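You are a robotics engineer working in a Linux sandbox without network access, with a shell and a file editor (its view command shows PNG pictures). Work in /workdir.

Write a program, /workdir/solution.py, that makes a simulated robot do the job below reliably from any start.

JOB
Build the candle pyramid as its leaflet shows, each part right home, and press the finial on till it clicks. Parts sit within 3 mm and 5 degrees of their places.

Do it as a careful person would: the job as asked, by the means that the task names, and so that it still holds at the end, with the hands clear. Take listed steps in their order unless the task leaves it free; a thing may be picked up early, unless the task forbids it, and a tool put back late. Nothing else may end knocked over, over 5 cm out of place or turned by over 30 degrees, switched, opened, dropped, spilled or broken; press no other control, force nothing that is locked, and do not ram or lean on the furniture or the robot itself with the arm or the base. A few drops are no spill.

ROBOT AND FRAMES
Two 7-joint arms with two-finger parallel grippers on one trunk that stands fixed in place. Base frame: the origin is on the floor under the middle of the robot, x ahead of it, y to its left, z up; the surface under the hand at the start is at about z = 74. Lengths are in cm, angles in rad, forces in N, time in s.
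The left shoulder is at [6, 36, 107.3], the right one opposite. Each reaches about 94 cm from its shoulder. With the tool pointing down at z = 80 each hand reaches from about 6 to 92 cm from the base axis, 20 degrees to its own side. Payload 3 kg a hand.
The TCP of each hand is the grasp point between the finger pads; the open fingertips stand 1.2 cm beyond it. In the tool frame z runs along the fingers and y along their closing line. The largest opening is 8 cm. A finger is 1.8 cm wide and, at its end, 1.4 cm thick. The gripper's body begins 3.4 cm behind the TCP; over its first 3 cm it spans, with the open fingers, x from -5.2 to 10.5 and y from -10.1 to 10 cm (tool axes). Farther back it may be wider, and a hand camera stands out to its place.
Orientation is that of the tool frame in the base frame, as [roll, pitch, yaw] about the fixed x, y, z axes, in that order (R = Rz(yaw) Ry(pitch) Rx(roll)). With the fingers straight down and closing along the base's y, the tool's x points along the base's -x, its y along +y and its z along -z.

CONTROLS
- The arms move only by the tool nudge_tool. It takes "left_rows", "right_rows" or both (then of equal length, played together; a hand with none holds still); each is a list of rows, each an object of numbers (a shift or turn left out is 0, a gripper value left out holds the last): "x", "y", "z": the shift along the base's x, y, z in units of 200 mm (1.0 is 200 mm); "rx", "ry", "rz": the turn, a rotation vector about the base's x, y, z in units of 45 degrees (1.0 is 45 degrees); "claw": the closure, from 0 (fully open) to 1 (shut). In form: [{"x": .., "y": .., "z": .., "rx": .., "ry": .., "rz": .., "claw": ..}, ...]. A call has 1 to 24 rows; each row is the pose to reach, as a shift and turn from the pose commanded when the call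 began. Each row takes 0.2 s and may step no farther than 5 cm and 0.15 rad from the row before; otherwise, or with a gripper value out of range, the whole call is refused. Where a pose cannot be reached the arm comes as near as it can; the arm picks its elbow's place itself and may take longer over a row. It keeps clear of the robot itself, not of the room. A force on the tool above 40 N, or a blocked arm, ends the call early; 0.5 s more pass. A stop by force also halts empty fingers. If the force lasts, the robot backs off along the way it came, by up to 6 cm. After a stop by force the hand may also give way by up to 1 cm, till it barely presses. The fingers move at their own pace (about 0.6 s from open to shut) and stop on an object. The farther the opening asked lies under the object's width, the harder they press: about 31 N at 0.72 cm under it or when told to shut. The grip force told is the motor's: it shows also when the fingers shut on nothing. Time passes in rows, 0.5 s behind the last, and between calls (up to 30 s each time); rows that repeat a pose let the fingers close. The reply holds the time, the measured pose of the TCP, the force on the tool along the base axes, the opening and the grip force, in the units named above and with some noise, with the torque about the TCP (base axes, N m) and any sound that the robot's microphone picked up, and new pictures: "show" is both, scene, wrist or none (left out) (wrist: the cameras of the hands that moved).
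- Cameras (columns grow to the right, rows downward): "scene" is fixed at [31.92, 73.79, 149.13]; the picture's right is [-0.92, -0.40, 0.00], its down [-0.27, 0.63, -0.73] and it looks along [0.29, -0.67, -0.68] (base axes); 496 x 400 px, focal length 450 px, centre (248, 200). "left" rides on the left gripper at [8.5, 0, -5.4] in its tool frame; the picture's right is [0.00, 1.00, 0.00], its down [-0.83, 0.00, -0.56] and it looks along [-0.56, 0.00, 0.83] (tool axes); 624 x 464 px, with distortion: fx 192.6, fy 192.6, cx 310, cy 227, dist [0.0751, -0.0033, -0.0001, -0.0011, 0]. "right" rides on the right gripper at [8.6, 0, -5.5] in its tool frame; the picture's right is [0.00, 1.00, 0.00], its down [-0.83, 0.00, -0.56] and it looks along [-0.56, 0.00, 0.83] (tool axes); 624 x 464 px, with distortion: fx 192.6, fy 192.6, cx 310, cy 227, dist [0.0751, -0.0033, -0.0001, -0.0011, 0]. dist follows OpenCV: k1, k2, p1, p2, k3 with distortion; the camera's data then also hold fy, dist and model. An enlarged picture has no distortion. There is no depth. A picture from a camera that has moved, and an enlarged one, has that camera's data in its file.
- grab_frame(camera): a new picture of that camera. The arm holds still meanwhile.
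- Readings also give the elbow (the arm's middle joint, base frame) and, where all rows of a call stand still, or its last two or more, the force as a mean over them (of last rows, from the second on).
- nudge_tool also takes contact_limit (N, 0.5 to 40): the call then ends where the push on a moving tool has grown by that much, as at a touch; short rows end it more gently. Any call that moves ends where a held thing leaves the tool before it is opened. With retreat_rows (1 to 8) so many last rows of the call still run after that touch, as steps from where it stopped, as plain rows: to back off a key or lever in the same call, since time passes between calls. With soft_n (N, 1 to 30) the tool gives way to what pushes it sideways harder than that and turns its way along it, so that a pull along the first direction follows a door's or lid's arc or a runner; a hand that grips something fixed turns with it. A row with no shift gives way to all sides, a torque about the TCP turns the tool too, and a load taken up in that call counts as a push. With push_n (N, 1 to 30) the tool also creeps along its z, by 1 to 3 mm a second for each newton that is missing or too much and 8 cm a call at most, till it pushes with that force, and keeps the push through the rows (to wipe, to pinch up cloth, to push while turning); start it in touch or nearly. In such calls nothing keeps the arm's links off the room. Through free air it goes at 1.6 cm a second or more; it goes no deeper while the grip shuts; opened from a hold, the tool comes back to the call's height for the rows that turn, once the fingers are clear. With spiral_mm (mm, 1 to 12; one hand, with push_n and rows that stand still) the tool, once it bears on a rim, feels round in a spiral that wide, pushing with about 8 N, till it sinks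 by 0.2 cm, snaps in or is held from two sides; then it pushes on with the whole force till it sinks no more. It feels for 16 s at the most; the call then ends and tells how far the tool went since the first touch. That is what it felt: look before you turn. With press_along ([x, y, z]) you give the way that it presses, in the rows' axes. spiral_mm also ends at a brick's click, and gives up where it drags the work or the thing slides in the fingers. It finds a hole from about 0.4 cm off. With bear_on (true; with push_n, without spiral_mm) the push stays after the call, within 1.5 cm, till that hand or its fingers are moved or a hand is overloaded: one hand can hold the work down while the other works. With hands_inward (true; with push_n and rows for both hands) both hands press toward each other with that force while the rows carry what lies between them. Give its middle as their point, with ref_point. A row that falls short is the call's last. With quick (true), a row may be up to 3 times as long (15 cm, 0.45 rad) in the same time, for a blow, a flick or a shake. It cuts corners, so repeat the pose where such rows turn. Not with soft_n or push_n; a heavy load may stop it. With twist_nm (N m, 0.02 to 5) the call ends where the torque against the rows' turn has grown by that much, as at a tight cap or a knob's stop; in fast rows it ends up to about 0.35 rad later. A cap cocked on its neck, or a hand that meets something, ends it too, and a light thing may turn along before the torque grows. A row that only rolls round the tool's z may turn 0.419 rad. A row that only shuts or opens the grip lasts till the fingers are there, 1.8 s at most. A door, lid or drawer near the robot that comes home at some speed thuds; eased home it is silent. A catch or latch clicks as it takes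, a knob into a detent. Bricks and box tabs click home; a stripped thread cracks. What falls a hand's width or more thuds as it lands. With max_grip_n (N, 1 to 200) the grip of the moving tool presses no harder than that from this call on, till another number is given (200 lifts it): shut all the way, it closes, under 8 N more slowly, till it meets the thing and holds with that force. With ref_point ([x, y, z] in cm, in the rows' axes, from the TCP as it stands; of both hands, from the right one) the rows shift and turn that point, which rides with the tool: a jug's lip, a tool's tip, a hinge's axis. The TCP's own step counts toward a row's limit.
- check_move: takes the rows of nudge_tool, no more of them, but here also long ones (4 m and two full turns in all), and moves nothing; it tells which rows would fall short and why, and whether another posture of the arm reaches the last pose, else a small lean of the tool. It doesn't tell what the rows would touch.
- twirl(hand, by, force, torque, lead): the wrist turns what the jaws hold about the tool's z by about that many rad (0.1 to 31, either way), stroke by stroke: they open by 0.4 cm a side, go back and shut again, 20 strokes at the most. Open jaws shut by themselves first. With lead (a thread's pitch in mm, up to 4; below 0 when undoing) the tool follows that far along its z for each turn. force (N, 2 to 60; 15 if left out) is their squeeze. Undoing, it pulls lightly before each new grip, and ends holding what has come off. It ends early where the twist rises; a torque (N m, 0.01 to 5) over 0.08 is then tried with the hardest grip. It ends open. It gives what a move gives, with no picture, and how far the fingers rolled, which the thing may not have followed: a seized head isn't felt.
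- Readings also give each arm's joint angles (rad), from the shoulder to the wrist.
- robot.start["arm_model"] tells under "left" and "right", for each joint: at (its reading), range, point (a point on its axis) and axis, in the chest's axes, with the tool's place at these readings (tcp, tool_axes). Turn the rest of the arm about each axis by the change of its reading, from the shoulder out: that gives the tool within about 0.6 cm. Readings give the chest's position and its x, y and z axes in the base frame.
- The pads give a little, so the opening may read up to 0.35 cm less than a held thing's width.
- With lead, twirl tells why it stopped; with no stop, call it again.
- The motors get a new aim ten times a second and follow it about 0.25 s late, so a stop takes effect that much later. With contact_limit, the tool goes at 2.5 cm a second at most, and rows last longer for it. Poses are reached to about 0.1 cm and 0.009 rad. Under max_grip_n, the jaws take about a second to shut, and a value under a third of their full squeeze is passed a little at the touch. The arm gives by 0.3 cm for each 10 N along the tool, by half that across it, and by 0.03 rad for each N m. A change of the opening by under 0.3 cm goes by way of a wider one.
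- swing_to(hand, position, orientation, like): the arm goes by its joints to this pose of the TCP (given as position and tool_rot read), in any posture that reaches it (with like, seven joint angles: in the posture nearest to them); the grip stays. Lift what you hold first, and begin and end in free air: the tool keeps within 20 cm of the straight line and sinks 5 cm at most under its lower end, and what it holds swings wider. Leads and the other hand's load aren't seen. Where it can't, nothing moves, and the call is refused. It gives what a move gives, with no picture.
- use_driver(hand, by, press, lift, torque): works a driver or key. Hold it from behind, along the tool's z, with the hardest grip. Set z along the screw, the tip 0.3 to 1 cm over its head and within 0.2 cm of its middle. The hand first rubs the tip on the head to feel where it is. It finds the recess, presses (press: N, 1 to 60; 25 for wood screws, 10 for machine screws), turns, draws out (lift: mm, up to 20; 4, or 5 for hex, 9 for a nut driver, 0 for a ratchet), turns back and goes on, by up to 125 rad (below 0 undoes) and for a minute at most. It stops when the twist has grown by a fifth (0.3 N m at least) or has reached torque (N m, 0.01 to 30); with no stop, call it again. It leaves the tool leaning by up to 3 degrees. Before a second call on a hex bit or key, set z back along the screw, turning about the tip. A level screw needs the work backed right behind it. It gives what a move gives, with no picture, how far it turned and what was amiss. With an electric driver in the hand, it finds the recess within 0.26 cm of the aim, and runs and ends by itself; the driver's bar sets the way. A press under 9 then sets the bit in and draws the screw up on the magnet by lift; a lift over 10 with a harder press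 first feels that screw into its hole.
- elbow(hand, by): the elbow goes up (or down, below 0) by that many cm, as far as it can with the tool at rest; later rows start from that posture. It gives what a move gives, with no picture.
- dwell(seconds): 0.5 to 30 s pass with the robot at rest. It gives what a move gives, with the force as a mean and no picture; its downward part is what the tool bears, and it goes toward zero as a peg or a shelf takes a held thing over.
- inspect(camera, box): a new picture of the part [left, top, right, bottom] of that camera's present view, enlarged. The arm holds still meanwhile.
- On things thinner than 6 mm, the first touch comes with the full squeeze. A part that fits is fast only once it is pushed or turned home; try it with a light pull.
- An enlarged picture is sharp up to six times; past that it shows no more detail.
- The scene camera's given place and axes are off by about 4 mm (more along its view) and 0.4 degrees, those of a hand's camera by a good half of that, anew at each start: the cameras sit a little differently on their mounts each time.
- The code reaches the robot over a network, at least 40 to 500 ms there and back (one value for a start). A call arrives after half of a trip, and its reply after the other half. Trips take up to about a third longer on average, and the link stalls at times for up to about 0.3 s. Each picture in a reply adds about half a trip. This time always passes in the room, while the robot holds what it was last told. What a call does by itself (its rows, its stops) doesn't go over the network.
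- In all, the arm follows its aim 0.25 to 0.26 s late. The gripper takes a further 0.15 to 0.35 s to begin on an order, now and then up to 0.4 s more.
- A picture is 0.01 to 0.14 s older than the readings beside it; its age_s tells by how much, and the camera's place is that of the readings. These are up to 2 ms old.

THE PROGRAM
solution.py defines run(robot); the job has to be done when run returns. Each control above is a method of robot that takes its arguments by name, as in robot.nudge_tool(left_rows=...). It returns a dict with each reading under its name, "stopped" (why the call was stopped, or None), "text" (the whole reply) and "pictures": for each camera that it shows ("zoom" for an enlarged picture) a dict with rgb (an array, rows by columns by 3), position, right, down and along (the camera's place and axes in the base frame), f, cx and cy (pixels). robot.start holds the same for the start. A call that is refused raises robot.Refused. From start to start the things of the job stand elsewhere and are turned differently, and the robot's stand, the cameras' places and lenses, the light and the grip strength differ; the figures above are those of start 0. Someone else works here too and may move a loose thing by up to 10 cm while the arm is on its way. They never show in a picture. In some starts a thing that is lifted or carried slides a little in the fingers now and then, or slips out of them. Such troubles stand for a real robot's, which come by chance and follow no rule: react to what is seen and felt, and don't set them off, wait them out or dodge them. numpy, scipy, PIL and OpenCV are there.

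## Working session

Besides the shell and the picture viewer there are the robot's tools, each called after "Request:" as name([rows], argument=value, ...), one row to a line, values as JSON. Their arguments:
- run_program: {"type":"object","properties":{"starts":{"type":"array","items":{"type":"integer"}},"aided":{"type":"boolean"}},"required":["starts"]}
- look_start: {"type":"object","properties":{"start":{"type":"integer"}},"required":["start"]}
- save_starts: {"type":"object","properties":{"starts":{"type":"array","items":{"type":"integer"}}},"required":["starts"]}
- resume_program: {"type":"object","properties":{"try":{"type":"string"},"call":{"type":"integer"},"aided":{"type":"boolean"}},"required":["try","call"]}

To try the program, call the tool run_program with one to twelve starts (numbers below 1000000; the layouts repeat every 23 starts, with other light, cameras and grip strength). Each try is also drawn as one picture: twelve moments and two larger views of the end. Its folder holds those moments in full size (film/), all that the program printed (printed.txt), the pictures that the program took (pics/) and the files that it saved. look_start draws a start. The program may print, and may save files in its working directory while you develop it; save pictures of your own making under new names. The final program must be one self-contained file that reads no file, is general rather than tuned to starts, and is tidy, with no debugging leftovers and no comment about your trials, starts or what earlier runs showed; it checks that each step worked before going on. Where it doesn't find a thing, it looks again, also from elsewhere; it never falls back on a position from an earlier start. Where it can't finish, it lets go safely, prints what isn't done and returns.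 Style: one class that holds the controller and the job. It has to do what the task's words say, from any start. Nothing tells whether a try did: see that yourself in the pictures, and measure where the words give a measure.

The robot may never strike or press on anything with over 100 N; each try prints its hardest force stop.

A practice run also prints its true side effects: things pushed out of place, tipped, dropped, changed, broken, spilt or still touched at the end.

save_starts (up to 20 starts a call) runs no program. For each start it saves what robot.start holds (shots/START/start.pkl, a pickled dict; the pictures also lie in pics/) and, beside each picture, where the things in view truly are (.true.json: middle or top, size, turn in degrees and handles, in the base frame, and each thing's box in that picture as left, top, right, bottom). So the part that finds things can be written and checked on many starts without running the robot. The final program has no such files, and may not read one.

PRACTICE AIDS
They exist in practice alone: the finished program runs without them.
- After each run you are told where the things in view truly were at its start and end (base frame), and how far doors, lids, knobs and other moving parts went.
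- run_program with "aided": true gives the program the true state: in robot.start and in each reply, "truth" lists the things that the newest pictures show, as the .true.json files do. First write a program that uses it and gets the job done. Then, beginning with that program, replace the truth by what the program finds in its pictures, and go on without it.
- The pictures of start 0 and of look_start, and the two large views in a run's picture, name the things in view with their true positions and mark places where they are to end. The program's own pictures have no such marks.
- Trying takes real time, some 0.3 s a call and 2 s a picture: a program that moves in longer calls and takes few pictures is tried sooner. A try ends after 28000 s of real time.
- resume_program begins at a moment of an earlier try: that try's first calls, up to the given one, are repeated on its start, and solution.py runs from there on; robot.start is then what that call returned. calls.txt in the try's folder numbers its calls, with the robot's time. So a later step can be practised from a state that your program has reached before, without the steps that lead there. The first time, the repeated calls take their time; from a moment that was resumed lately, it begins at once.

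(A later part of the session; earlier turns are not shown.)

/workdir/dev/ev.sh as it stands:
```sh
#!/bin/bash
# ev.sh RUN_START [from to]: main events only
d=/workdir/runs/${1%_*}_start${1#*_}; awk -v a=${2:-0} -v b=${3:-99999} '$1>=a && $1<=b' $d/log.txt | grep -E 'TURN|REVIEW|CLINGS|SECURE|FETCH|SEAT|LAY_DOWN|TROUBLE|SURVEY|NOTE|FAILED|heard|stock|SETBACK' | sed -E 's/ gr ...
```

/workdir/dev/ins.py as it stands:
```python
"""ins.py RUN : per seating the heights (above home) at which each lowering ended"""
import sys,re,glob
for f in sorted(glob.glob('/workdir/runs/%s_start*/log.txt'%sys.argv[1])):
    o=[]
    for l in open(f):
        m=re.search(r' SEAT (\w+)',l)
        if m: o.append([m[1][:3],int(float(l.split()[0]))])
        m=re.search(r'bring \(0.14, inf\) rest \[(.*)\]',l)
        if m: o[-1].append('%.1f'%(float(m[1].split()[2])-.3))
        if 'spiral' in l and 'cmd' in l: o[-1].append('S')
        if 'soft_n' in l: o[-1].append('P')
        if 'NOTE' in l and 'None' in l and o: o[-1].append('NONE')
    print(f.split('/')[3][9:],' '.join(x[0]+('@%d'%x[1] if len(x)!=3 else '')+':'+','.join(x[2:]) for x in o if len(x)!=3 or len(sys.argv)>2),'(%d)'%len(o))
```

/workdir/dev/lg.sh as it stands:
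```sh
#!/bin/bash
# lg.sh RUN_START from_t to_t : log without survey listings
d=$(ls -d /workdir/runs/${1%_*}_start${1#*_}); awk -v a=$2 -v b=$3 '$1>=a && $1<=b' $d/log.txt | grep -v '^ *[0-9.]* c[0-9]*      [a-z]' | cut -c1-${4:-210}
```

Request:
run_program(starts=[173,174,175,176,177,178,179,180,181,182,183,189])

```text
start 173: the program ran to its end; ended at 1545 s after 828 calls; force stops 0; side effects: none; picture: runs/030_start173/film.png
truly, at the start (base frame, cm): pyramid base middle [72.8, 13.0, 76.6], turned -180.0 degrees; turntable middle [75.5, 47.5, 83.4], turned -90.0 degrees; wooden fir tree middle [56.8, 39.9, 77.0], turned -118.0 degrees; wooden toadstool middle [92.8, 37.5, 76.3], turned -156.0 degrees; wooden acorn middle [64.3, 51.4, 77.5], turned 97.0 degrees; candle middle [86.0, 51.0, 78.1], turned -90.0 degrees; candle middle [86.0, 45.5, 78.1], turned -90.0 degrees; candle middle [86.0, 40.0, 78.1], turned -90.0 degrees; candle middle [86.0, 34.5, 78.1], turned -90.0 degrees; turned pillar middle [73.5, 34.5, 81.9], turned -90.0 degrees; turned pillar middle [79.5, 34.5, 81.9], turned -90.0 degrees; bridge bar middle [77.4, -25.6, 75.5], turned -110.0 degrees; vane hub middle [66.8, -33.3, 74.9], turned -38.0 degrees; vane middle [61.5, -7.2, 76.7], turned -90.0 degrees; vane middle [66.7, -7.2, 76.7], turned -90.0 degrees; vane middle [71.9, -7.3, 76.7], turned -90.0 degrees
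truly, at the end (base frame, cm): pyramid base middle [72.6, 13.1, 76.6], turned -180.0 degrees; turntable middle [72.7, 13.1, 84.9], turned -87.0 degrees; wooden fir tree middle [74.5, 16.7, 80.2], turned -160.0 degrees; wooden toadstool middle [68.7, 12.9, 79.5], turned -107.0 degrees; wooden acorn middle [74.9, 9.7, 79.8], turned 127.0 degrees; candle middle [78.1, 6.5, 79.6], turned -179.0 degrees; candle middle [67.1, 19.6, 79.6], turned 168.0 degrees; candle middle [78.1, 19.6, 79.6], turned 90.0 degrees; candle middle [67.2, 6.4, 79.6], turned 178.0 degrees; turned pillar middle [64.9, 13.0, 81.7], turned -73.0 degrees; turned pillar middle [80.4, 13.1, 81.7], turned -108.0 degrees; bridge bar middle [72.7, 13.1, 87.9], turned 1.0 degrees; vane hub middle [72.7, 13.1, 91.4], turned 168.0 degrees; vane middle [77.4, 18.3, 92.3], turned 48.0 degrees; vane middle [65.8, 14.5, 92.3], turned 168.0 degrees; vane middle [67.9, 7.9, 92.3], turned -132.0 degrees
Setback: something is in the way of the candle
The pyramid is built.
t 1545 cpu 437

start 174: the program ran to its end; ended at 1619 s after 857 calls; force stops 0; side effects: none; picture: runs/030_start174/film.png
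truly, at the start (base frame, cm): pyramid base middle [65.5, -3.6, 76.6], turned -91.0 degrees; turntable middle [65.5, 27.5, 83.4], turned -90.0 degrees; wooden fir tree middle [56.7, 12.2, 77.9], turned -46.0 degrees; wooden toadstool middle [88.5, 20.9, 76.3], turned -23.0 degrees; wooden acorn middle [46.4, 27.3, 76.6], turned -78.0 degrees; candle middle [76.0, 31.0, 78.1], turned -90.0 degrees; candle middle [76.0, 25.5, 78.1], turned -90.0 degrees; candle middle [76.0, 20.0, 78.1], turned -90.0 degrees; candle middle [76.0, 14.5, 78.1], turned -90.0 degrees; turned pillar middle [63.5, 14.5, 81.9], turned -90.0 degrees; turned pillar middle [69.5, 14.5, 81.9], turned -90.0 degrees; bridge bar middle [64.5, -45.1, 75.6], turned -103.0 degrees; vane hub middle [53.4, -44.9, 75.8], turned -61.0 degrees; vane middle [46.0, -28.8, 74.9], turned -88.0 degrees; vane middle [48.0, -9.4, 74.7], turned 64.0 degrees; vane middle [84.2, -6.8, 74.7], turned -28.0 degrees
truly, at the end (base frame, cm): pyramid base middle [65.5, -3.7, 76.6], turned -91.0 degrees; turntable middle [65.5, -3.7, 84.9], turned 61.0 degrees; wooden fir tree middle [69.0, -5.6, 80.2], turned 105.0 degrees; wooden toadstool middle [65.4, 0.3, 79.5], turned -109.0 degrees; wooden acorn middle [62.1, -5.8, 79.8], turned 91.0 degrees; candle middle [72.1, -9.3, 79.6], turned 21.0 degrees; candle middle [59.0, 1.9, 79.6], turned -32.0 degrees; candle middle [58.9, -9.1, 79.6], turned 28.0 degrees; candle middle [72.2, 1.8, 79.6], turned -61.0 degrees; turned pillar middle [65.4, -11.4, 81.7], turned 176.0 degrees; turned pillar middle [65.6, 4.1, 81.7], turned -48.0 degrees; bridge bar middle [65.5, -3.7, 87.9], turned -91.0 degrees; vane hub middle [65.5, -3.7, 91.4], turned 108.0 degrees; vane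 middle [72.4, -5.2, 92.3], turned -12.0 degrees; vane middle [63.3, 3.0, 92.3], turned 108.0 degrees; vane middle [70.2, 1.5, 92.3], turned 48.0 degrees
Setback: the hub is not where it was expected
Setback: the finial slipped out of the fingers
The pyramid is built.
t 1619 cpu 363

start 175: the program ran to its end; ended at 1327 s after 798 calls; force stops 0; side effects: none; picture: runs/030_start175/film.png
truly, at the start (base frame, cm): pyramid base middle [66.0, 5.0, 76.6], turned -90.0 degrees; turntable middle [63.6, 36.3, 83.4], turned 154.0 degrees; wooden fir tree middle [54.8, 49.9, 77.0], turned 107.0 degrees; wooden toadstool middle [49.4, 27.7, 77.2], turned 139.0 degrees; wooden acorn middle [48.9, 16.5, 76.6], turned -13.0 degrees; candle middle [76.0, 41.0, 78.1], turned -90.0 degrees; candle middle [76.0, 35.5, 78.1], turned -90.0 degrees; candle middle [76.0, 30.0, 78.1], turned -90.0 degrees; candle middle [76.0, 24.5, 78.1], turned -90.0 degrees; turned pillar middle [63.5, 24.5, 81.9], turned -90.0 degrees; turned pillar middle [69.5, 24.5, 81.9], turned -90.0 degrees; bridge bar middle [60.5, -39.7, 75.4], turned 84.0 degrees; vane hub middle [76.9, -37.2, 75.6], turned -152.0 degrees; vane middle [48.3, 4.5, 74.7], turned 105.0 degrees; vane middle [46.0, -23.7, 74.7], turned 84.0 degrees; vane middle [61.8, -18.7, 76.7], turned -91.0 degrees
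truly, at the end (base frame, cm): pyramid base middle [66.0, 5.0, 76.6], turned -90.0 degrees; turntable middle [66.0, 5.0, 84.9], turned 134.0 degrees; wooden fir tree middle [67.0, 1.1, 80.2], turned -18.0 degrees; wooden toadstool middle [68.9, 7.8, 79.5], turned 101.0 degrees; wooden acorn middle [62.2, 6.1, 79.8], turned 97.0 degrees; candle middle [59.4, 10.6, 79.6], turned 133.0 degrees; candle middle [59.4, -0.5, 79.6], turned -60.0 degrees; candle middle [72.6, -0.5, 79.6], turned 71.0 degrees; candle middle [72.6, 10.5, 79.6], turned -48.0 degrees; turned pillar middle [66.0, 12.8, 81.7], turned 79.0 degrees; turned pillar middle [66.0, -2.8, 81.7], turned -145.0 degrees; bridge bar middle [66.0, 5.1, 87.9], turned -90.0 degrees; vane hub middle [66.0, 5.1, 91.4], turned -32.0 degrees; vane middle [72.0, 1.3, 92.3], turned -32.0 degrees; vane middle [66.3, 12.1, 92.3], turned 88.0 degrees; vane middle [60.1, 8.8, 92.3], turned 148.0 degrees
Setback: the right arm fell short of its aim
Setback: the vane slipped out of the fingers
The pyramid is built.
t 1327 cpu 276

start 176: the program ran to its end; ended at 1060 s after 665 calls; force stops 0; side effects: none; picture: runs/030_start176/film.png
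truly, at the start (base frame, cm): pyramid base middle [66.0, 0.0, 76.6], turned -90.0 degrees; turntable middle [63.0, 32.2, 83.4], turned -179.0 degrees; wooden fir tree middle [58.0, 16.4, 77.9], turned 44.0 degrees; wooden toadstool middle [47.5, 8.7, 76.3], turned 50.0 degrees; wooden acorn middle [46.3, 20.9, 76.6], turned 55.0 degrees; candle middle [76.0, 36.0, 78.1], turned -90.0 degrees; candle middle [76.0, 30.5, 78.1], turned -90.0 degrees; candle middle [76.0, 25.0, 78.1], turned -90.0 degrees; candle middle [76.0, 19.5, 78.1], turned -90.0 degrees; turned pillar middle [63.5, 19.5, 81.9], turned -90.0 degrees; turned pillar middle [69.5, 19.5, 81.9], turned -90.0 degrees; bridge bar middle [68.2, -40.5, 75.6], turned -127.0 degrees; vane hub middle [46.5, -46.5, 74.9], turned 138.0 degrees; vane middle [51.0, -22.5, 76.7], turned -90.0 degrees; vane middle [56.2, -22.5, 76.7], turned -90.0 degrees; vane middle [48.5, -1.3, 74.7], turned 60.0 degrees
truly, at the end (base frame, cm): pyramid base middle [66.0, 0.0, 76.6], turned -90.0 degrees; turntable middle [66.0, 0.0, 84.9], turned -75.0 degrees; wooden fir tree middle [62.1, -0.9, 80.2], turned -13.0 degrees; wooden toadstool middle [68.8, -2.8, 79.5], turned 54.0 degrees; wooden acorn middle [67.1, 3.9, 79.8], turned 101.0 degrees; candle middle [72.6, -5.5, 79.6], turned 29.0 degrees; candle middle [59.5, 5.5, 79.6], turned -120.0 degrees; candle middle [72.6, 5.5, 79.6], turned 87.0 degrees; candle middle [59.4, -5.5, 79.6], turned -134.0 degrees; turned pillar middle [66.0, 7.8, 81.7], turned -96.0 degrees; turned pillar middle [66.0, -7.8, 81.7], turned -119.0 degrees; bridge bar middle [66.0, 0.1, 87.9], turned -90.0 degrees; vane hub middle [66.0, 0.0, 91.4], turned 166.0 degrees; vane middle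 [59.2, 1.7, 92.3], turned 166.0 degrees; vane middle [64.0, 6.8, 92.3], turned 106.0 degrees; vane middle [61.1, -5.0, 92.3], turned -134.0 degrees
The pyramid is built.
t 1060 cpu 210

start 177: the program ran to its end; ended at 1309 s after 676 calls; force stops 0; side effects: none; picture: runs/030_start177/film.png
truly, at the start (base frame, cm): pyramid base middle [64.3, 6.4, 76.6], turned 173.0 degrees; turntable middle [86.2, 19.8, 82.9], turned 175.0 degrees; wooden fir tree middle [48.4, 15.9, 77.0], turned -71.0 degrees; wooden toadstool middle [68.4, 43.9, 77.2], turned 176.0 degrees; wooden acorn middle [48.7, 25.2, 77.5], turned -74.0 degrees; candle middle [76.0, 41.0, 78.1], turned -90.0 degrees; candle middle [76.0, 35.5, 78.1], turned -90.0 degrees; candle middle [76.0, 30.0, 78.1], turned -90.0 degrees; candle middle [76.0, 24.5, 78.1], turned -90.0 degrees; turned pillar middle [63.5, 24.5, 81.9], turned -90.0 degrees; turned pillar middle [69.5, 24.5, 81.9], turned -90.0 degrees; bridge bar middle [70.9, -37.9, 75.4], turned -122.0 degrees; vane hub middle [48.6, -25.6, 75.8], turned -125.0 degrees; vane middle [47.1, -13.8, 75.2], turned 104.0 degrees; vane middle [55.8, -43.4, 74.7], turned 170.0 degrees; vane middle [61.4, -17.5, 76.7], turned -90.0 degrees
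truly, at the end (base frame, cm): pyramid base middle [64.3, 6.4, 76.6], turned 173.0 degrees; turntable middle [64.3, 6.4, 84.9], turned -8.0 degrees; wooden fir tree middle [63.8, 2.4, 80.2], turned -70.0 degrees; wooden toadstool middle [68.0, 7.9, 79.5], turned -12.0 degrees; wooden acorn middle [61.1, 8.9, 79.8], turned -60.0 degrees; candle middle [59.6, 13.6, 79.6], turned 155.0 degrees; candle middle [69.0, -0.8, 79.6], turned -37.0 degrees; candle middle [70.6, 12.3, 79.6], turned 83.0 degrees; candle middle [58.1, 0.5, 79.6], turned -127.0 degrees; turned pillar middle [72.1, 5.5, 81.7], turned -116.0 degrees; turned pillar middle [56.6, 7.4, 81.7], turned 70.0 degrees; bridge bar middle [64.3, 6.4, 87.9], turned 173.0 degrees; vane hub middle [64.3, 6.4, 91.4], turned -94.0 degrees; vane middle [64.9, 13.4, 92.3], turned 86.0 degrees; vane middle [58.0, 3.3, 92.3], turned -154.0 degrees; vane middle [70.6, 9.5, 92.3], turned 26.0 degrees
The pyramid is built.
t 1309 cpu 219

start 178: the program ran to its end; ended at 1491 s after 787 calls; force stops 0; side effects: none; picture: runs/030_start178/film.png
truly, at the start (base frame, cm): pyramid base middle [70.2, 10.1, 76.6], turned -88.0 degrees; turntable middle [91.5, 43.1, 82.5], turned -107.0 degrees; wooden fir tree middle [60.6, 47.8, 77.9], turned 178.0 degrees; wooden toadstool middle [71.4, 40.4, 77.2], turned -171.0 degrees; wooden acorn middle [56.4, 25.2, 77.5], turned 164.0 degrees; candle middle [81.0, 46.0, 78.1], turned -90.0 degrees; candle middle [81.0, 40.5, 78.1], turned -90.0 degrees; candle middle [81.0, 35.0, 78.1], turned -90.0 degrees; candle middle [81.0, 29.5, 78.1], turned -90.0 degrees; turned pillar middle [68.5, 29.5, 81.9], turned -90.0 degrees; turned pillar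 middle [74.5, 29.5, 81.9], turned -90.0 degrees; bridge bar middle [75.4, -22.3, 75.6], turned -3.0 degrees; vane hub middle [69.8, -38.5, 74.9], turned 140.0 degrees; vane middle [49.4, -13.5, 74.7], turned -90.0 degrees; vane middle [61.2, -12.5, 76.7], turned -90.0 degrees; vane middle [66.4, -12.5, 76.7], turned -90.0 degrees
truly, at the end (base frame, cm): pyramid base middle [70.2, 10.1, 76.6], turned -88.0 degrees; turntable middle [70.2, 10.1, 84.9], turned 150.0 degrees; wooden fir tree middle [72.2, 13.6, 80.2], turned -122.0 degrees; wooden toadstool middle [66.3, 10.0, 79.5], turned -144.0 degrees; wooden acorn middle [72.3, 6.6, 79.8], turned 154.0 degrees; candle middle [63.5, 15.5, 79.6], turned -152.0 degrees; candle middle [76.9, 4.7, 79.6], turned -103.0 degrees; candle middle [63.8, 4.4, 79.6], turned -176.0 degrees; candle middle [76.6, 15.8, 79.6], turned -59.0 degrees; turned pillar middle [70.0, 17.9, 81.7], turned 62.0 degrees; turned pillar middle [70.4, 2.3, 81.7], turned -135.0 degrees; bridge bar middle [70.2, 10.1, 87.9], turned -88.0 degrees; vane hub middle [70.2, 10.1, 91.4], turned 171.0 degrees; vane middle [72.7, 3.5, 92.3], turned -69.0 degrees; vane middle [63.3, 11.2, 92.3], turned 171.0 degrees; vane middle [77.2, 8.9, 92.3], turned -9.0 degrees
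Setback: no grip brings the vane home
The pyramid is built.
t 1490 cpu 316

start 179: the program ran to its end; ended at 1725 s after 932 calls; force stops 1, the hardest at 40 N; side effects: none; picture: runs/030_start179/film.png
truly, at the start (base frame, cm): pyramid base middle [65.2, 9.3, 76.6], turned -89.0 degrees; turntable middle [91.5, 40.4, 82.5], turned 71.0 degrees; wooden fir tree middle [50.2, 56.4, 75.0], turned 126.0 degrees; wooden toadstool middle [57.5, 54.0, 76.3], turned 124.0 degrees; wooden acorn middle [54.0, 48.3, 77.5], turned -176.0 degrees; candle middle [76.0, 46.0, 78.1], turned -90.0 degrees; candle middle [76.0, 40.5, 78.1], turned -90.0 degrees; candle middle [76.0, 35.0, 78.1], turned -90.0 degrees; candle middle [76.0, 29.5, 78.1], turned -90.0 degrees; turned pillar middle [63.5, 29.5, 81.9], turned -90.0 degrees; turned pillar middle [69.5, 29.5, 81.9], turned -90.0 degrees; bridge bar middle [70.4, -29.0, 75.6], turned 111.0 degrees; vane hub middle [51.6, -39.3, 74.9], turned -33.0 degrees; vane middle [50.0, -12.4, 76.7], turned -90.0 degrees; vane middle [55.2, -12.4, 76.7], turned -90.0 degrees; vane middle [48.4, 4.0, 74.7], turned 79.0 degrees
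truly, at the end (base frame, cm): pyramid base middle [65.2, 9.3, 76.6], turned -89.0 degrees; turntable middle [65.2, 9.3, 84.9], turned -119.0 degrees; wooden fir tree middle [68.7, 11.4, 80.2], turned 0.0 degrees; wooden toadstool middle [61.7, 11.2, 79.5], turned -75.0 degrees; wooden acorn middle [65.3, 5.3, 79.8], turned 179.0 degrees; candle middle [58.5, 14.7, 79.6], turned 131.0 degrees; candle middle [72.0, 3.9, 79.6], turned -11.0 degrees; candle middle [71.7, 15.0, 79.6], turned 91.0 degrees; candle middle [58.8, 3.6, 79.6], turned -115.0 degrees; turned pillar middle [65.1, 17.2, 81.7], turned -117.0 degrees; turned pillar middle [65.4, 1.6, 81.7], turned 152.0 degrees; bridge bar middle [65.2, 9.3, 87.9], turned 91.0 degrees; vane hub middle [65.2, 9.3, 91.4], turned -59.0 degrees; vane middle [61.8, 3.2, 92.3], turned -119.0 degrees; vane middle [68.8, 3.3, 92.3], turned -59.0 degrees; vane middle [61.6, 15.3, 92.3], turned 121.0 degrees
Setback: the right arm was stopped on its way
Setback: the vane is not where it was expected
Setback: the vane is not where it was expected
The pyramid is built.
t 1725 cpu 535

start 180: the program ran to its end; ended at 2352 s after 1147 calls; force stops 0; side effects: none; picture: runs/030_start180/film.png
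truly, at the start (base frame, cm): pyramid base middle [75.8, 11.4, 76.6], turned 2.0 degrees; turntable middle [68.4, 44.2, 83.4], turned 92.0 degrees; wooden fir tree middle [52.1, 45.5, 77.0], turned -97.0 degrees; wooden toadstool middle [63.5, 29.6, 77.2], turned 100.0 degrees; wooden acorn middle [56.3, 33.9, 77.5], turned -139.0 degrees; candle middle [82.6, 46.4, 78.1], turned -91.0 degrees; candle middle [82.5, 40.9, 78.1], turned -91.0 degrees; candle middle [82.4, 35.4, 78.1], turned -91.0 degrees; candle middle [82.3, 29.9, 78.1], turned -91.0 degrees; turned pillar middle [69.8, 30.1, 81.9], turned -91.0 degrees; turned pillar middle [75.8, 30.0, 81.9], turned -91.0 degrees; bridge bar middle [77.9, -34.5, 75.3], turned -94.0 degrees; vane hub middle [54.8, -23.5, 75.8], turned 167.0 degrees; vane middle [55.8, -13.0, 76.7], turned -90.0 degrees; vane middle [61.0, -13.0, 76.7], turned -90.0 degrees; vane middle [66.2, -13.0, 76.7], turned -90.0 degrees
truly, at the end (base frame, cm): pyramid base middle [75.8, 11.4, 76.6], turned 2.0 degrees; turntable middle [75.8, 11.4, 84.9], turned -134.0 degrees; wooden fir tree middle [52.1, 45.5, 77.0], turned -97.0 degrees; wooden toadstool middle [74.9, 7.6, 79.5], turned 129.0 degrees; wooden acorn middle [52.6, 4.9, 76.6], turned 90.0 degrees; candle middle [82.6, 46.4, 78.1], turned -91.0 degrees; candle middle [82.5, 40.9, 78.1], turned -91.0 degrees; candle middle [82.4, 35.4, 78.1], turned -91.0 degrees; candle middle [82.3, 29.9, 78.1], turned -91.0 degrees; turned pillar middle [69.8, 30.1, 81.9], turned -91.0 degrees; turned pillar middle [75.8, 30.0, 81.9], turned -91.0 degrees; bridge bar middle [77.9, -34.5, 75.3], turned -94.0 degrees; vane hub middle [54.8, -23.5, 75.8], turned 167.0 degrees; vane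 middle [55.8, -13.0, 76.7], turned -90.0 degrees; vane middle [61.0, -13.0, 76.7], turned -90.0 degrees; vane middle [66.2, -13.0, 76.7], turned -90.0 degrees
Not done: fir tree, acorn, candle, pillar, bridge bar, hub, vane, finial.
t 2351 cpu 648

start 181: the program ran to its end; ended at 1412 s after 680 calls; force stops 0; side effects: none; picture: runs/030_start181/film.png
truly, at the start (base frame, cm): pyramid base middle [67.1, 3.7, 76.6], turned -84.0 degrees; turntable middle [86.8, 25.1, 82.5], turned 97.0 degrees; wooden fir tree middle [65.1, 37.1, 77.9], turned 44.0 degrees; wooden toadstool middle [72.2, 36.5, 77.2], turned 71.0 degrees; wooden acorn middle [58.1, 35.2, 77.5], turned -22.0 degrees; candle middle [76.0, 41.0, 78.1], turned -90.0 degrees; candle middle [76.0, 35.5, 78.1], turned -90.0 degrees; candle middle [76.0, 30.0, 78.1], turned -90.0 degrees; candle middle [76.0, 24.5, 78.1], turned -90.0 degrees; turned pillar middle [63.5, 24.5, 81.9], turned -90.0 degrees; turned pillar middle [69.5, 24.5, 81.9], turned -90.0 degrees; bridge bar middle [62.6, -40.3, 75.3], turned -125.0 degrees; vane hub middle [50.0, 9.5, 74.9], turned 70.0 degrees; vane middle [47.0, -21.4, 75.1], turned 54.0 degrees; vane middle [54.8, -17.6, 76.7], turned -93.0 degrees; vane middle [60.0, -17.9, 76.7], turned -93.0 degrees
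truly, at the end (base frame, cm): pyramid base middle [67.1, 3.7, 76.6], turned -84.0 degrees; turntable middle [67.1, 3.6, 84.9], turned -84.0 degrees; wooden fir tree middle [68.7, 7.3, 80.2], turned -51.0 degrees; wooden toadstool middle [63.1, 3.2, 79.5], turned 101.0 degrees; wooden acorn middle [69.5, 0.4, 79.8], turned 67.0 degrees; candle middle [60.1, 8.5, 79.6], turned -156.0 degrees; candle middle [74.2, -1.2, 79.6], turned 46.0 degrees; candle middle [73.2, 9.8, 79.6], turned 25.0 degrees; candle middle [61.1, -2.5, 79.6], turned -110.0 degrees; turned pillar middle [67.9, -4.1, 81.7], turned -82.0 degrees; turned pillar middle [66.4, 11.4, 81.7], turned 37.0 degrees; bridge bar middle [67.1, 3.6, 87.9], turned -84.0 degrees; vane hub middle [67.2, 3.6, 91.4], turned 79.0 degrees; vane middle [61.9, 8.3, 92.3], turned 139.0 degrees; vane middle [72.4, -1.0, 92.3], turned -41.0 degrees; vane middle [73.8, 5.9, 92.3], turned 19.0 degrees
The pyramid is built.
t 1412 cpu 293

start 182: the program ran to its end; ended at 1384 s after 706 calls; force stops 0; side effects: none; picture: runs/030_start182/film.png
truly, at the start (base frame, cm): pyramid base middle [65.0, 10.6, 76.6], turned -91.0 degrees; turntable middle [85.8, 26.0, 82.9], turned 7.0 degrees; wooden fir tree middle [66.8, 41.2, 77.9], turned -131.0 degrees; wooden toadstool middle [49.3, 22.6, 76.3], turned 83.0 degrees; wooden acorn middle [57.3, 48.6, 77.5], turned -95.0 degrees; candle middle [76.0, 46.0, 78.1], turned -90.0 degrees; candle middle [76.0, 40.5, 78.1], turned -90.0 degrees; candle middle [76.0, 35.0, 78.1], turned -90.0 degrees; candle middle [76.0, 29.5, 78.1], turned -90.0 degrees; turned pillar middle [63.5, 29.5, 81.9], turned -90.0 degrees; turned pillar middle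 [69.5, 29.5, 81.9], turned -90.0 degrees; bridge bar middle [67.5, -33.8, 75.3], turned -69.0 degrees; vane hub middle [50.1, -36.4, 74.9], turned -109.0 degrees; vane middle [51.0, -20.2, 75.6], turned -82.0 degrees; vane middle [46.1, 10.5, 74.7], turned -98.0 degrees; vane middle [61.4, -12.5, 76.7], turned -90.0 degrees
truly, at the end (base frame, cm): pyramid base middle [65.1, 10.6, 76.6], turned -91.0 degrees; turntable middle [65.1, 10.6, 84.9], turned -168.0 degrees; wooden fir tree middle [68.9, 9.4, 80.2], turned 121.0 degrees; wooden toadstool middle [64.2, 14.5, 79.5], turned 43.0 degrees; wooden acorn middle [62.2, 7.9, 79.8], turned 135.0 degrees; candle middle [58.6, 16.3, 79.6], turned -152.0 degrees; candle middle [58.4, 5.2, 79.6], turned -91.0 degrees; candle middle [71.6, 4.9, 79.6], turned -170.0 degrees; candle middle [71.8, 15.9, 79.6], turned -58.0 degrees; turned pillar middle [64.9, 2.8, 81.7], turned -61.0 degrees; turned pillar middle [65.2, 18.4, 81.7], turned -45.0 degrees; bridge bar middle [65.1, 10.6, 87.9], turned 89.0 degrees; vane hub middle [65.1, 10.6, 91.4], turned 176.0 degrees; vane middle [58.1, 11.1, 92.3], turned 176.0 degrees; vane middle [68.1, 4.3, 92.3], turned -64.0 degrees; vane middle [72.1, 10.1, 92.3], turned -4.0 degrees
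The pyramid is built.
t 1384 cpu 349

start 183: the program ran to its end; ended at 1396 s after 816 calls; force stops 0; side effects: none; picture: runs/030_start183/film.png
truly, at the start (base frame, cm): pyramid base middle [66.7, 5.2, 76.6], turned -88.0 degrees; turntable middle [63.9, 36.4, 83.4], turned -179.0 degrees; wooden fir tree middle [50.7, 24.7, 77.9], turned 44.0 degrees; wooden toadstool middle [86.0, 44.9, 76.3], turned 33.0 degrees; wooden acorn middle [54.5, 46.4, 76.6], turned 84.0 degrees; candle middle [75.5, 40.1, 78.1], turned -88.0 degrees; candle middle [75.7, 34.6, 78.1], turned -88.0 degrees; candle middle [75.9, 29.1, 78.1], turned -88.0 degrees; candle middle [76.2, 23.6, 78.1], turned -88.0 degrees; turned pillar middle [63.7, 23.1, 81.9], turned -88.0 degrees; turned pillar middle [69.7, 23.4, 81.9], turned -88.0 degrees; bridge bar middle [69.5, -30.0, 75.6], turned 0.0 degrees; vane hub middle [48.1, -34.5, 75.8], turned 124.0 degrees; vane middle [47.5, 0.9, 74.7], turned 102.0 degrees; vane middle [56.2, -17.5, 76.7], turned -90.0 degrees; vane middle [61.4, -17.5, 76.7], turned -90.0 degrees
truly, at the end (base frame, cm): pyramid base middle [66.7, 5.2, 76.6], turned -88.0 degrees; turntable middle [66.7, 5.2, 84.9], turned -150.0 degrees; wooden fir tree middle [64.7, 1.8, 80.2], turned 137.0 degrees; wooden toadstool middle [70.6, 5.2, 79.5], turned 171.0 degrees; wooden acorn middle [64.6, 8.6, 79.8], turned -35.0 degrees; candle middle [59.9, 10.5, 79.6], turned -145.0 degrees; candle middle [60.2, -0.6, 79.6], turned 171.0 degrees; candle middle [73.5, -0.1, 79.6], turned -178.0 degrees; candle middle [73.1, 10.9, 79.6], turned -58.0 degrees; turned pillar middle [66.4, 13.0, 81.7], turned 72.0 degrees; turned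 pillar middle [66.9, -2.6, 81.7], turned -129.0 degrees; bridge bar middle [66.7, 5.2, 87.9], turned 92.0 degrees; vane hub middle [66.7, 5.2, 91.4], turned 73.0 degrees; vane middle [71.4, 0.1, 92.3], turned -47.0 degrees; vane middle [73.5, 6.8, 92.3], turned 13.0 degrees; vane middle [59.8, 3.6, 92.3], turned -167.0 degrees
The pyramid is built.
t 1396 cpu 299

start 189: the program ran to its end; ended at 1302 s after 730 calls; force stops 0; side effects: none; picture: runs/030_start189/film.png
truly, at the start (base frame, cm): pyramid base middle [75.1, -0.2, 76.6], turned 93.0 degrees; turntable middle [92.9, 25.5, 82.5], turned -61.0 degrees; wooden fir tree middle [54.3, 6.9, 77.0], turned -39.0 degrees; wooden toadstool middle [54.5, 17.3, 77.2], turned -51.0 degrees; wooden acorn middle [76.4, 30.4, 77.5], turned 85.0 degrees; candle middle [81.0, 36.0, 78.1], turned -90.0 degrees; candle middle [81.0, 30.5, 78.1], turned -90.0 degrees; candle middle [81.0, 25.0, 78.1], turned -90.0 degrees; candle middle [81.0, 19.5, 78.1], turned -90.0 degrees; turned pillar middle [68.5, 19.5, 81.9], turned -90.0 degrees; turned pillar middle [74.5, 19.5, 81.9], turned -90.0 degrees; bridge bar middle [74.5, -35.0, 75.6], turned 0.0 degrees; vane hub middle [66.6, -43.7, 74.9], turned 167.0 degrees; vane middle [53.7, -26.9, 75.2], turned 169.0 degrees; vane middle [50.8, -4.8, 74.5], turned 145.0 degrees; vane middle [55.7, -40.0, 75.0], turned -35.0 degrees
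truly, at the end (base frame, cm): pyramid base middle [75.1, -0.2, 76.6], turned 93.0 degrees; turntable middle [75.1, -0.3, 84.9], turned 120.0 degrees; wooden fir tree middle [75.1, -4.3, 80.2], turned -135.0 degrees; wooden toadstool middle [78.6, 1.8, 79.5], turned -162.0 degrees; wooden acorn middle [71.6, 1.8, 79.8], turned 36.0 degrees; candle middle [82.0, -5.4, 79.6], turned 18.0 degrees; candle middle [81.3, 5.6, 79.6], turned -130.0 degrees; candle middle [68.8, -6.2, 79.6], turned 92.0 degrees; candle middle [68.2, 5.0, 79.6], turned -28.0 degrees; turned pillar middle [75.5, -8.1, 81.7], turned -9.0 degrees; turned pillar middle [74.6, 7.5, 81.7], turned -113.0 degrees; bridge bar middle [75.1, -0.2, 87.9], turned 93.0 degrees; vane hub middle [75.1, -0.3, 91.4], turned -151.0 degrees; vane middle [81.2, -3.8, 92.3], turned -31.0 degrees; vane middle [75.2, 6.7, 92.3], turned 89.0 degrees; vane middle [75.0, -7.3, 92.3], turned -91.0 degrees
The pyramid is built.
t 1302 cpu 311
```

```bash
cd /workdir; dev/ev.sh 030_180 | head -40; python dev/ins.py 030
```

```text
   0.0 SURVEY
  24.6 stock#0 missing []
  72.5 REVIEW
  72.5 stock#24 missing []
  90.4 FETCH turntable left cost 0.0 seat 0  goal (75.75 11.45 76.27 | -0.0 0.0 47.1)
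 118.0 SEAT turntable left cost 0.0 seat 0  goal (75.75 11.45 76.27 | 0.0 0.0 137.1)
 150.4   NOTE turntable 0 off [-0.02 -0.04  0.03] 0.0 deg
 150.4 FETCH toadstool right cost 2.3 seat 0  goal (74.82 7.54 77.04 | -0.0 0.0 76.6)
 185.8 SEAT toadstool right cost 4.0 seat 0  goal (74.82 7.54 77.04 | -0.0 0.0 91.6)
 222.3   NOTE toadstool 0 off [0.03 0.19 0.08] 3.5 deg
 222.3 FETCH acorn left cost 5.5 seat 0  goal (79.58 12.59 77.03 | 0.0 0.3 61.3)
 248.9 LAY_DOWN acorn left cost 11.5 seat None  goal (52.50 5.00 73.89 | 0.0 0.0 -45.0)
 271.8 FETCH acorn left cost 5.5 seat 0  goal (79.58 12.59 77.03 | 0.0 0.3 61.3)
 294.9 LAY_DOWN acorn left cost 11.5 seat None  goal (52.50 5.00 73.89 | 0.0 0.0 -45.0)
 309.6 FETCH acorn left cost 5.5 seat 0  goal (79.58 12.59 77.03 | 0.0 0.3 61.3)
 332.6 LAY_DOWN acorn left cost 11.5 seat None  goal (52.50 5.00 73.89 | 0.0 0.0 -45.0)
 347.2 FETCH acorn left cost 5.5 seat 0  goal (79.58 12.59 77.03 | 0.0 0.3 61.3)
 370.4 LAY_DOWN acorn left cost 11.5 seat None  goal (52.50 5.00 73.89 | 0.0 0.0 -45.0)
 385.0 FETCH acorn left cost 5.5 seat 0  goal (79.58 12.59 77.03 | 0.0 0.3 61.3)
 408.8 LAY_DOWN acorn left cost 11.5 seat None  goal (52.50 5.00 73.89 | 0.0 0.0 -45.0)
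 423.2 FETCH acorn left cost 5.5 seat 0  goal (79.58 12.59 77.03 | 0.0 0.3 61.3)
 445.6 LAY_DOWN acorn left cost 11.5 seat None  goal (52.50 5.00 73.89 | 0.0 0.0 -45.0)
 460.2 FETCH acorn left cost 5.5 seat 0  goal (79.58 12.59 77.03 | 0.0 0.3 61.3)
 482.8 LAY_DOWN acorn left cost 11.5 seat None  goal (52.50 5.00 73.89 | 0.0 0.0 -45.0)
 497.3 FETCH acorn left cost 5.5 seat 0  goal (79.58 12.59 77.03 | 0.0 0.3 61.3)
 520.5 LAY_DOWN acorn left cost 11.5 seat None  goal (52.50 5.00 73.89 | 0.0 0.0 -45.0)
 534.9 FETCH acorn left cost 5.5 seat 0  goal (79.58 12.59 77.03 | 0.0 0.3 61.3)
 557.7 LAY_DOWN acorn left cost 11.5 seat None  goal (52.50 5.00 73.89 | 0.0 0.0 -45.0)
 572.4 FETCH acorn left cost 5.5 seat 0  goal (79.58 12.59 77.03 | 0.0 0.3 61.3)
 595.2 LAY_DOWN acorn left cost 11.5 seat None  goal (52.50 5.00 73.89 | 0.0 0.0 -45.0)
 609.6 FETCH acorn left cost 5.5 seat 0  goal (79.58 12.59 77.03 | 0.0 0.3 61.3)
 632.7 LAY_DOWN acorn left cost 11.5 seat None  goal (52.50 5.00 73.89 | 0.0 0.0 -45.0)
 647.3 FETCH acorn left cost 5.5 seat 0  goal (79.58 12.59 77.03 | 0.0 0.3 61.3)
 670.8 LAY_DOWN acorn left cost 11.5 seat None  goal (52.50 5.00 73.89 | 0.0 0.0 -45.0)
 685.3 FETCH acorn left cost 5.5 seat 0  goal (79.58 12.59 77.03 | 0.0 0.3 61.3)
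 708.7 LAY_DOWN acorn left cost 11.5 seat None  goal (52.50 5.00 73.89 | 0.0 0.0 -45.0)
 723.2 FETCH acorn left cost 5.5 seat 0  goal (79.58 12.59 77.03 | 0.0 0.3 61.3)
 745.9 LAY_DOWN acorn left cost 11.5 seat None  goal (52.50 5.00 73.89 | 0.0 0.0 -45.0)
 760.3 FETCH acorn left cost 5.5 seat 0  goal (79.58 12.59 77.03 | 0.0 0.3 61.3)
 782.5 LAY_DOWN acorn left cost 11.5 seat None  goal (52.50 5.00 73.89 | 0.0 0.0 -45.0)
173 can@757:1.3,0.0 bri@1083:3.2,0.2 hub@1143:2.9,2.9,0.0 van@1370:1.1,-0.1 (19)
174 van@1287:1.2,-0.1 van@1412:1.1,-0.1 (19)
175 van@917:1.3,-0.0 (19)
176  (19)
177 can@524:1.3,0.1 (19)
178 hub@844:2.9,0.1 van@1000:1.2,-0.1 (22)
179 tur@116:2.8,0.0 toa@233:1.1,1.1,1.1,1.1,1.0,-0.1 hub@848:2.9,0.0 van@1088:1.3,-0.0 van@1138:1.1,-0.1 van@1195:1.2,0.0 (19)
180  (2)
181 van@1226:1.1,0.0 (19)
182 van@1080: (20)
183 can@552:1.2,0.1,0.3 hub@764:3.0,3.0,0.1 van@1273:1.2,1.2,1.2,-0.1 fin@1331:1.0,-0.0 (19)
189 toa@160:1.1,-0.0 can@412:1.3,0.0 can@617:1.3,-0.0 van@964:1.2,-0.0 van@1170: (20)
```

View /workdir/runs/030_start180/film.png

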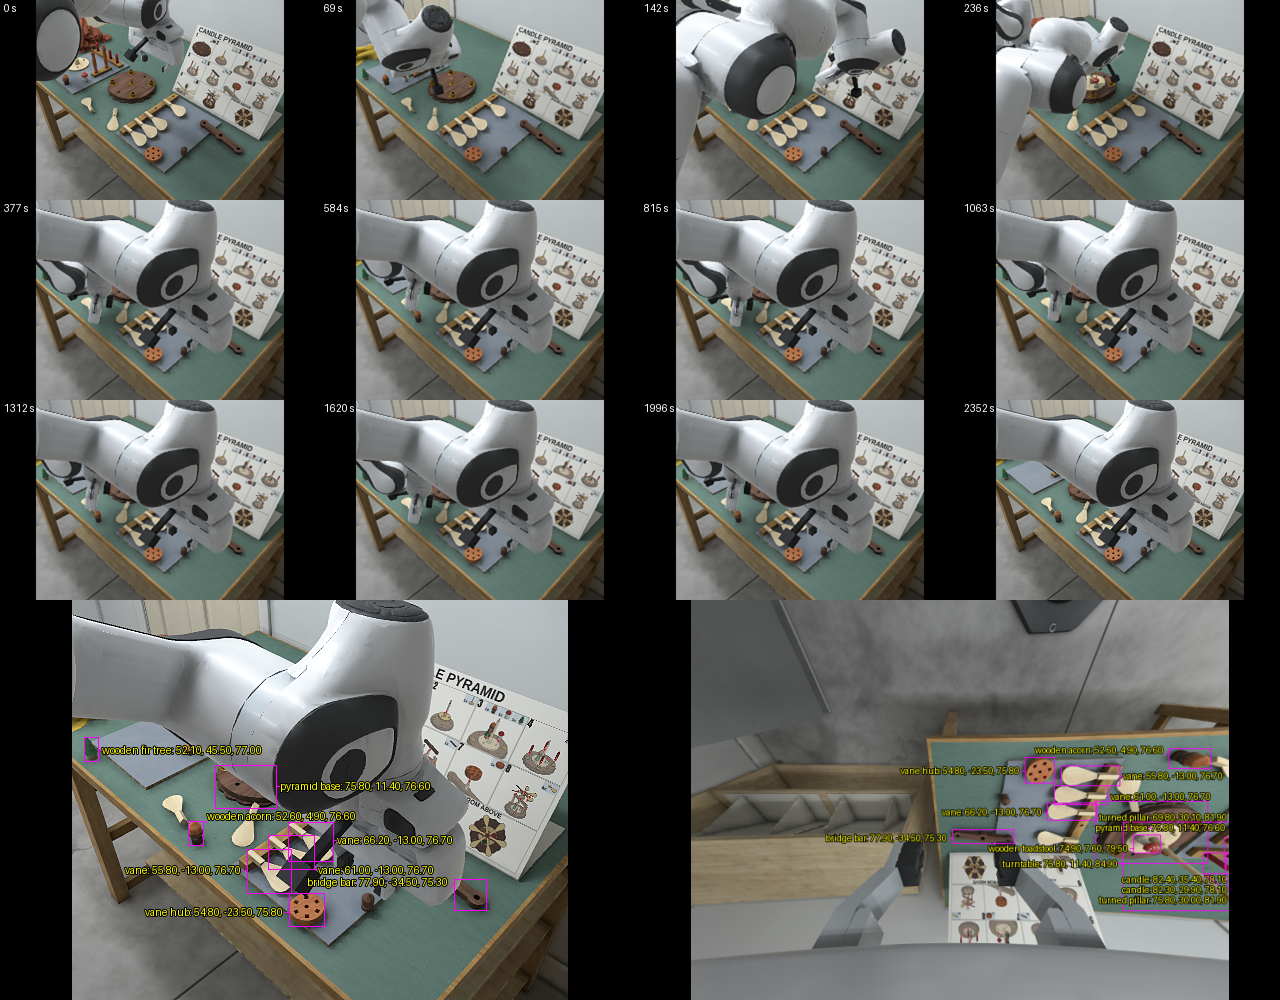

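```bash
cd /workdir; export OMP_NUM_THREADS=1; dev/lg.sh 030_180 271 296 220 | head -14; for r in 173 174 175 178 179; do echo "== $r"; dev/ev.sh 030_$r | grep -B5 -A6 SETBACK | grep -v "stock\|REVIEW" | head -42; done
```

```text
 271.8 c118   fit#49 acorn loose OK ['0.57/0.63'] sh 0.7 d [-0.12  0.14  0.01] [0.  0.1 0.2] (52.48 5.12 73.91 | -0.1 0.1 -44.7)
 271.8 c118 FETCH acorn left cost 5.5 seat 0  grip (0.16 0.00 3.18 | 180.0 -12.0 180.0) skew 0.00 asp | 0.0 0.0 0.0) goal (79.58 12.59 77.03 | 0.0 0.3 61.3) cpu 85
 281.9 c119    travel left (52.53 4.92 84.95 | -179.9 -11.9 135.0) [ 0.4  0.5  0.2  2.  -0.2  0.9 -0.1] planned [ 0.5  0.5  0.1  2.  -0.1  0.9 -0.1]
 281.9 c120   fit#50 acorn loose OK ['0.63/0.68'] sh 0.7 d [ 0.01 -0.01 -0.01] [-0.  -0.1  0.1] (52.49 5.11 73.90 | 0.0 0.0 -44.7)
 286.4 c123   fit#51 acorn loose OK ['0.58/0.64'] sh 0.7 d [-0.01  0.04 -0.01] [0.1 0.2 0.6] (52.48 5.15 73.89 | -0.0 0.2 -44.1)
 292.8 c126    cmd l 2 {} (52.64 4.97 77.06 | -179.9 -12.0 136.0) F [0.1, 0.6, -0.1] w 2.71 12.9
 294.9 c128   fit#52 acorn held OK ['0.64/0.69'] sh 0.8 d [-0.08 -0.08  0.02] [0.4 0.4 0.1] (52.34 5.07 77.46 | -0.1 0.5 -43.8)
 294.9 c128 LAY_DOWN acorn left cost 11.5 seat None  grip (0.20 0.11 3.15 | -180.0 -11.4 179.9) skew 0.00 asp | 0.0 0.0 0.0) goal (52.50 5.00 73.89 | 0.0 0.0 -45.0) cpu 88
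== 173
 344.6 FETCH fir tree left cost 4.9 seat 0  goal (74.67 16.57 77.30 | 0.1 -0.0 -119.4)
 367.6 SEAT fir tree left cost 1.2 seat 0  goal (74.67 16.57 77.30 | 0.1 -0.0 -119.4)
 400.8   NOTE fir tree 0 off [0.05 0.07 0.04] 0.6 deg
 400.8 FETCH candle left cost 9.2 seat None aside goal (56.25 3.75 74.07 | 0.0 0.0 -120.0)
 441.6 TROUBLE ('something is in the way of the candle')
 441.6 SETBACK ('something is in the way of the candle') 
 444.0 SURVEY
 492.1   fit#70 leaflet loose FAILED ['0.26/0.35', '0.25/0.33'] sh 1.7 d [0. 0. 0.] [-0. -0. -0.] (115.42 -25.66 74.09 | -0.0 -0.0
 513.5 FETCH candle left cost 10.4 seat None aside goal (56.25 2.50 74.07 | 0.0 0.0 -150.0)
 558.8 LAY_DOWN candle left cost 6.0 seat None aside goal (56.25 2.50 74.07 | 0.0 0.0 -150.0)
== 174
 891.9 SEAT bridge bar right cost 4.0 seat 0  goal (65.49 -3.68 87.20 | 0.0 -0.0 89.4)
 926.9   NOTE bridge bar 0 off [-0.01 -0.09  0.04] 0.4 deg
 926.9 FETCH hub left cost 7.1 seat 0  goal (65.47 -3.50 90.48 | 0.0 -0.1 -150.0)
 961.3   fit#158 hub loose FAILED ['0.10/0.13', '0.19/0.22', '0.16/0.18', '0.15/0.17', '0.16/0.19'] sh 1.1 d [0. 0. 0.] [ 0. -0.  
 961.3 TROUBLE ('the hub is not where it was expected')
 961.3 SETBACK ('the hub is not where it was expected') 
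 967.4 SURVEY
1017.4   fit#174 hub loose FAILED ['0.19/0.21', '0.25/0.26', '0.21/0.22', '0.26/0.27', '0.22/0.24'] sh 2.3 d [0. 0. 0.] [ 0. -0.  
1017.4 FETCH hub right cost 0.8 seat 0  goal (65.57 -3.70 90.45 | -0.0 -0.0 89.8)
1045.7 SEAT hub right cost 0.0 seat 0  goal (65.57 -3.70 90.45 | -0.0 0.0 164.8)
--
1412.5 SEAT vane right cost 4.0 seat 5  goal (64.96 -1.75 92.42 | -0.5 -1.7 106.9)
1453.4   NOTE vane 5 off [0. 0. 0.] 0.0 deg
1453.4 FETCH finial right cost 0.4 seat 0  goal (65.47 -3.76 92.48 | 0.0 -0.4 77.8)
1472.8   SECURE finial 1.68
1474.3 TROUBLE ('the finial slipped out of the fingers')
1474.3 SETBACK ('the finial slipped out of the fingers') 
1476.8 SURVEY
1531.1 FETCH finial right cost 0.4 seat 0  goal (65.55 -3.70 92.27 | -0.0 0.0 77.5)
1555.7 SEAT finial right cost 0.0 seat 0  goal (65.55 -3.70 92.27 | 0.0 -0.0 -162.5)
1586.4    heard: snap TOUCH 13 
== 175
 252.5   NOTE toadstool 0 off [-0.01  0.02  0.05] 0.4 deg
 252.5 FETCH fir tree left cost 6.5 seat 0  goal (67.11 1.21 77.21 | 0.1 0.0 -120.3)
 283.3 LAY_DOWN fir tree left cost 9.1 seat None  goal (57.50 32.50 74.89 | 0.0 0.0 60.0)
 299.8 FETCH fir tree right cost 3.0 seat 0  goal (67.11 1.21 77.21 | -0.1 0.0 119.7)
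 316.8 TROUBLE ('the right arm fell short of its aim')
 316.8 SETBACK ('the right arm fell short of its aim') 
 319.2 SURVEY
 382.8 FETCH fir tree right cost 5.6 seat 0  goal (67.13 1.25 77.14 | 0.0 -0.0 119.6)
 403.5 SEAT fir tree right cost 1.2 seat 0  goal (67.13 1.25 77.14 | 0.0 -0.0 119.6)
 433.5   NOTE fir tree 0 off [ 0.08 -0.01  0.05] 0.4 deg
--
1122.6   CLINGS vane [0.18 0.35 0.1 ]
1125.5   CLINGS vane [0.18 0.33 0.1 ]
1131.0 FETCH vane left cost 4.4 seat 5  goal (66.13 7.15 92.57 | -0.9 -2.0 88.2)
1154.5   SECURE vane 0.57
1155.8 TROUBLE ('the vane slipped out of the fingers')
1155.8 SETBACK ('the vane slipped out of the fingers') 
1158.2 SURVEY
1210.0 FETCH vane left cost 4.3 seat 5  goal (66.15 7.12 92.28 | -0.0 -0.0 88.2)
1238.9 SEAT vane left cost 4.0 seat 5  goal (66.15 7.12 92.28 | -0.0 -0.0 88.2)
1263.3   NOTE vane 5 off [0. 0. 0.] 0.0 deg
== 178
1097.2   NOTE vane 0 off [0. 0. 0.] 0.0 deg
1097.2 FETCH vane right cost 4.8 seat 4  goal (70.98 8.14 92.28 | 1.2 -0.0 -70.4)
1115.0 SEAT vane right cost 1.2 seat 4  goal (70.98 8.14 92.28 | 1.2 -0.0 -70.4)
1145.8 SEAT vane right cost 1.4 seat 4  goal (70.95 8.15 92.30 | -0.0 0.2 -70.5)
1164.2 SEAT vane right cost 1.9 seat 1  goal (69.62 11.92 92.32 | 0.0 0.1 109.5)
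1190.8 SETBACK ('no grip brings the vane home') 
1237.0   CLINGS vane [0.33 0.24 0.47]
1244.1 SURVEY
1291.7 FETCH vane left cost 4.3 seat 1  goal (69.53 11.90 92.17 | -0.0 0.0 110.1)
1326.0 SEAT vane left cost 4.0 seat 1  goal (69.53 11.90 92.17 | -0.0 0.0 110.1)
== 179
 878.5   NOTE hub 0 off [ 0.09 -0.04 -0.03] 0.4 deg
 878.5 FETCH vane left cost 22.2 seat None aside goal (54.03 43.54 76.08 | -16.0 8.0 -45.0)
 913.5 LAY_DOWN vane left cost 9.1 seat None aside goal (55.06 38.61 76.16 | -37.0 8.0 0.0)
 932.6 FETCH vane right cost 4.5 seat 3  goal (63.12 9.14 92.37 | 0.0 0.2 -177.6)
 951.6 TROUBLE ('the right arm was stopped on its way')
 951.6 SETBACK ('the right arm was stopped on its way') 
 956.5 LAY_DOWN vane right cost 10.5 seat None aside goal (59.99 -33.80 75.25 | -22.0 8.0 -90.0)
 975.0 SURVEY
1015.6 FETCH vane left cost 3.7 seat 0  goal (67.14 9.43 92.30 | -0.0 0.0 2.6)
1041.4 SEAT vane left cost 4.0 seat 0  goal (67.14 9.43 92.30 | -0.0 0.0 2.6)
--
1277.0 SEAT vane left cost 1.4 seat 1  goal (66.07 11.12 92.63 | 1.2 -2.6 61.6)
1299.4   NOTE vane 1 off [0. 0. 0.] 0.0 deg
1299.4 FETCH vane right cost 4.5 seat 2  goal (64.08 10.90 92.71 | 0.6 -2.3 122.4)
1310.1   fit#263 vane loose FAILED ['0.00/0.02', '0.04/0.39', '0.06/0.22', '0.07/0.11', '0.07/0.14'] sh 1.1 d [0. 0. 0.] [-0. -0. 
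1310.1 TROUBLE ('the vane is not where it was expected')
1310.1 SETBACK ('the vane is not where it was expected') 
1313.2 SURVEY
1361.6 FETCH vane right cost 40.2 seat None  goal (68.88 -17.66 84.64 | 21.0 71.6 -135.0)
1393.9 FETCH vane right cost 44.0 seat None  goal (67.50 -21.78 84.63 | -0.0 71.6 90.0)
1431.2 LAY_DOWN vane right cost 24.7 seat None  goal (67.50 -21.78 84.63 | -0.0 71.6 90.0)
--
1461.4 FETCH vane left cost 4.5 seat 2  goal (64.04 11.10 92.33 | -0.0 -0.0 122.7)
1474.1 FETCH vane right cost 31.4 seat None  goal (67.50 -21.78 84.63 | -0.0 71.6 90.0)
1518.8 LAY_DOWN vane right cost 31.7 seat None  goal (68.41 -20.18 84.67 | 40.0 71.6 135.0)
1546.6   fit#299 vane loose FAILED ['0.00/0.00', '0.03/0.18', '0.02/0.18'] sh 0.4 d [0. 0. 0.] [-0. -0. -0.] (68.76 -20.01 84.63 |
1546.6 TROUBLE ('the vane is not where it was expected')
1546.6 SETBACK ('the vane is not where it was expected') 
1549.6 SURVEY
1596.6 FETCH vane right cost 8.6 seat 2  goal (64.07 11.07 92.28 | -0.0 -0.0 122.5)
1624.1 SEAT vane right cost 1.2 seat 2  goal (64.07 11.07 92.28 | -0.0 -0.0 122.5)
1657.3   NOTE vane 2 off [0. 0. 0.] 0.0 deg
```

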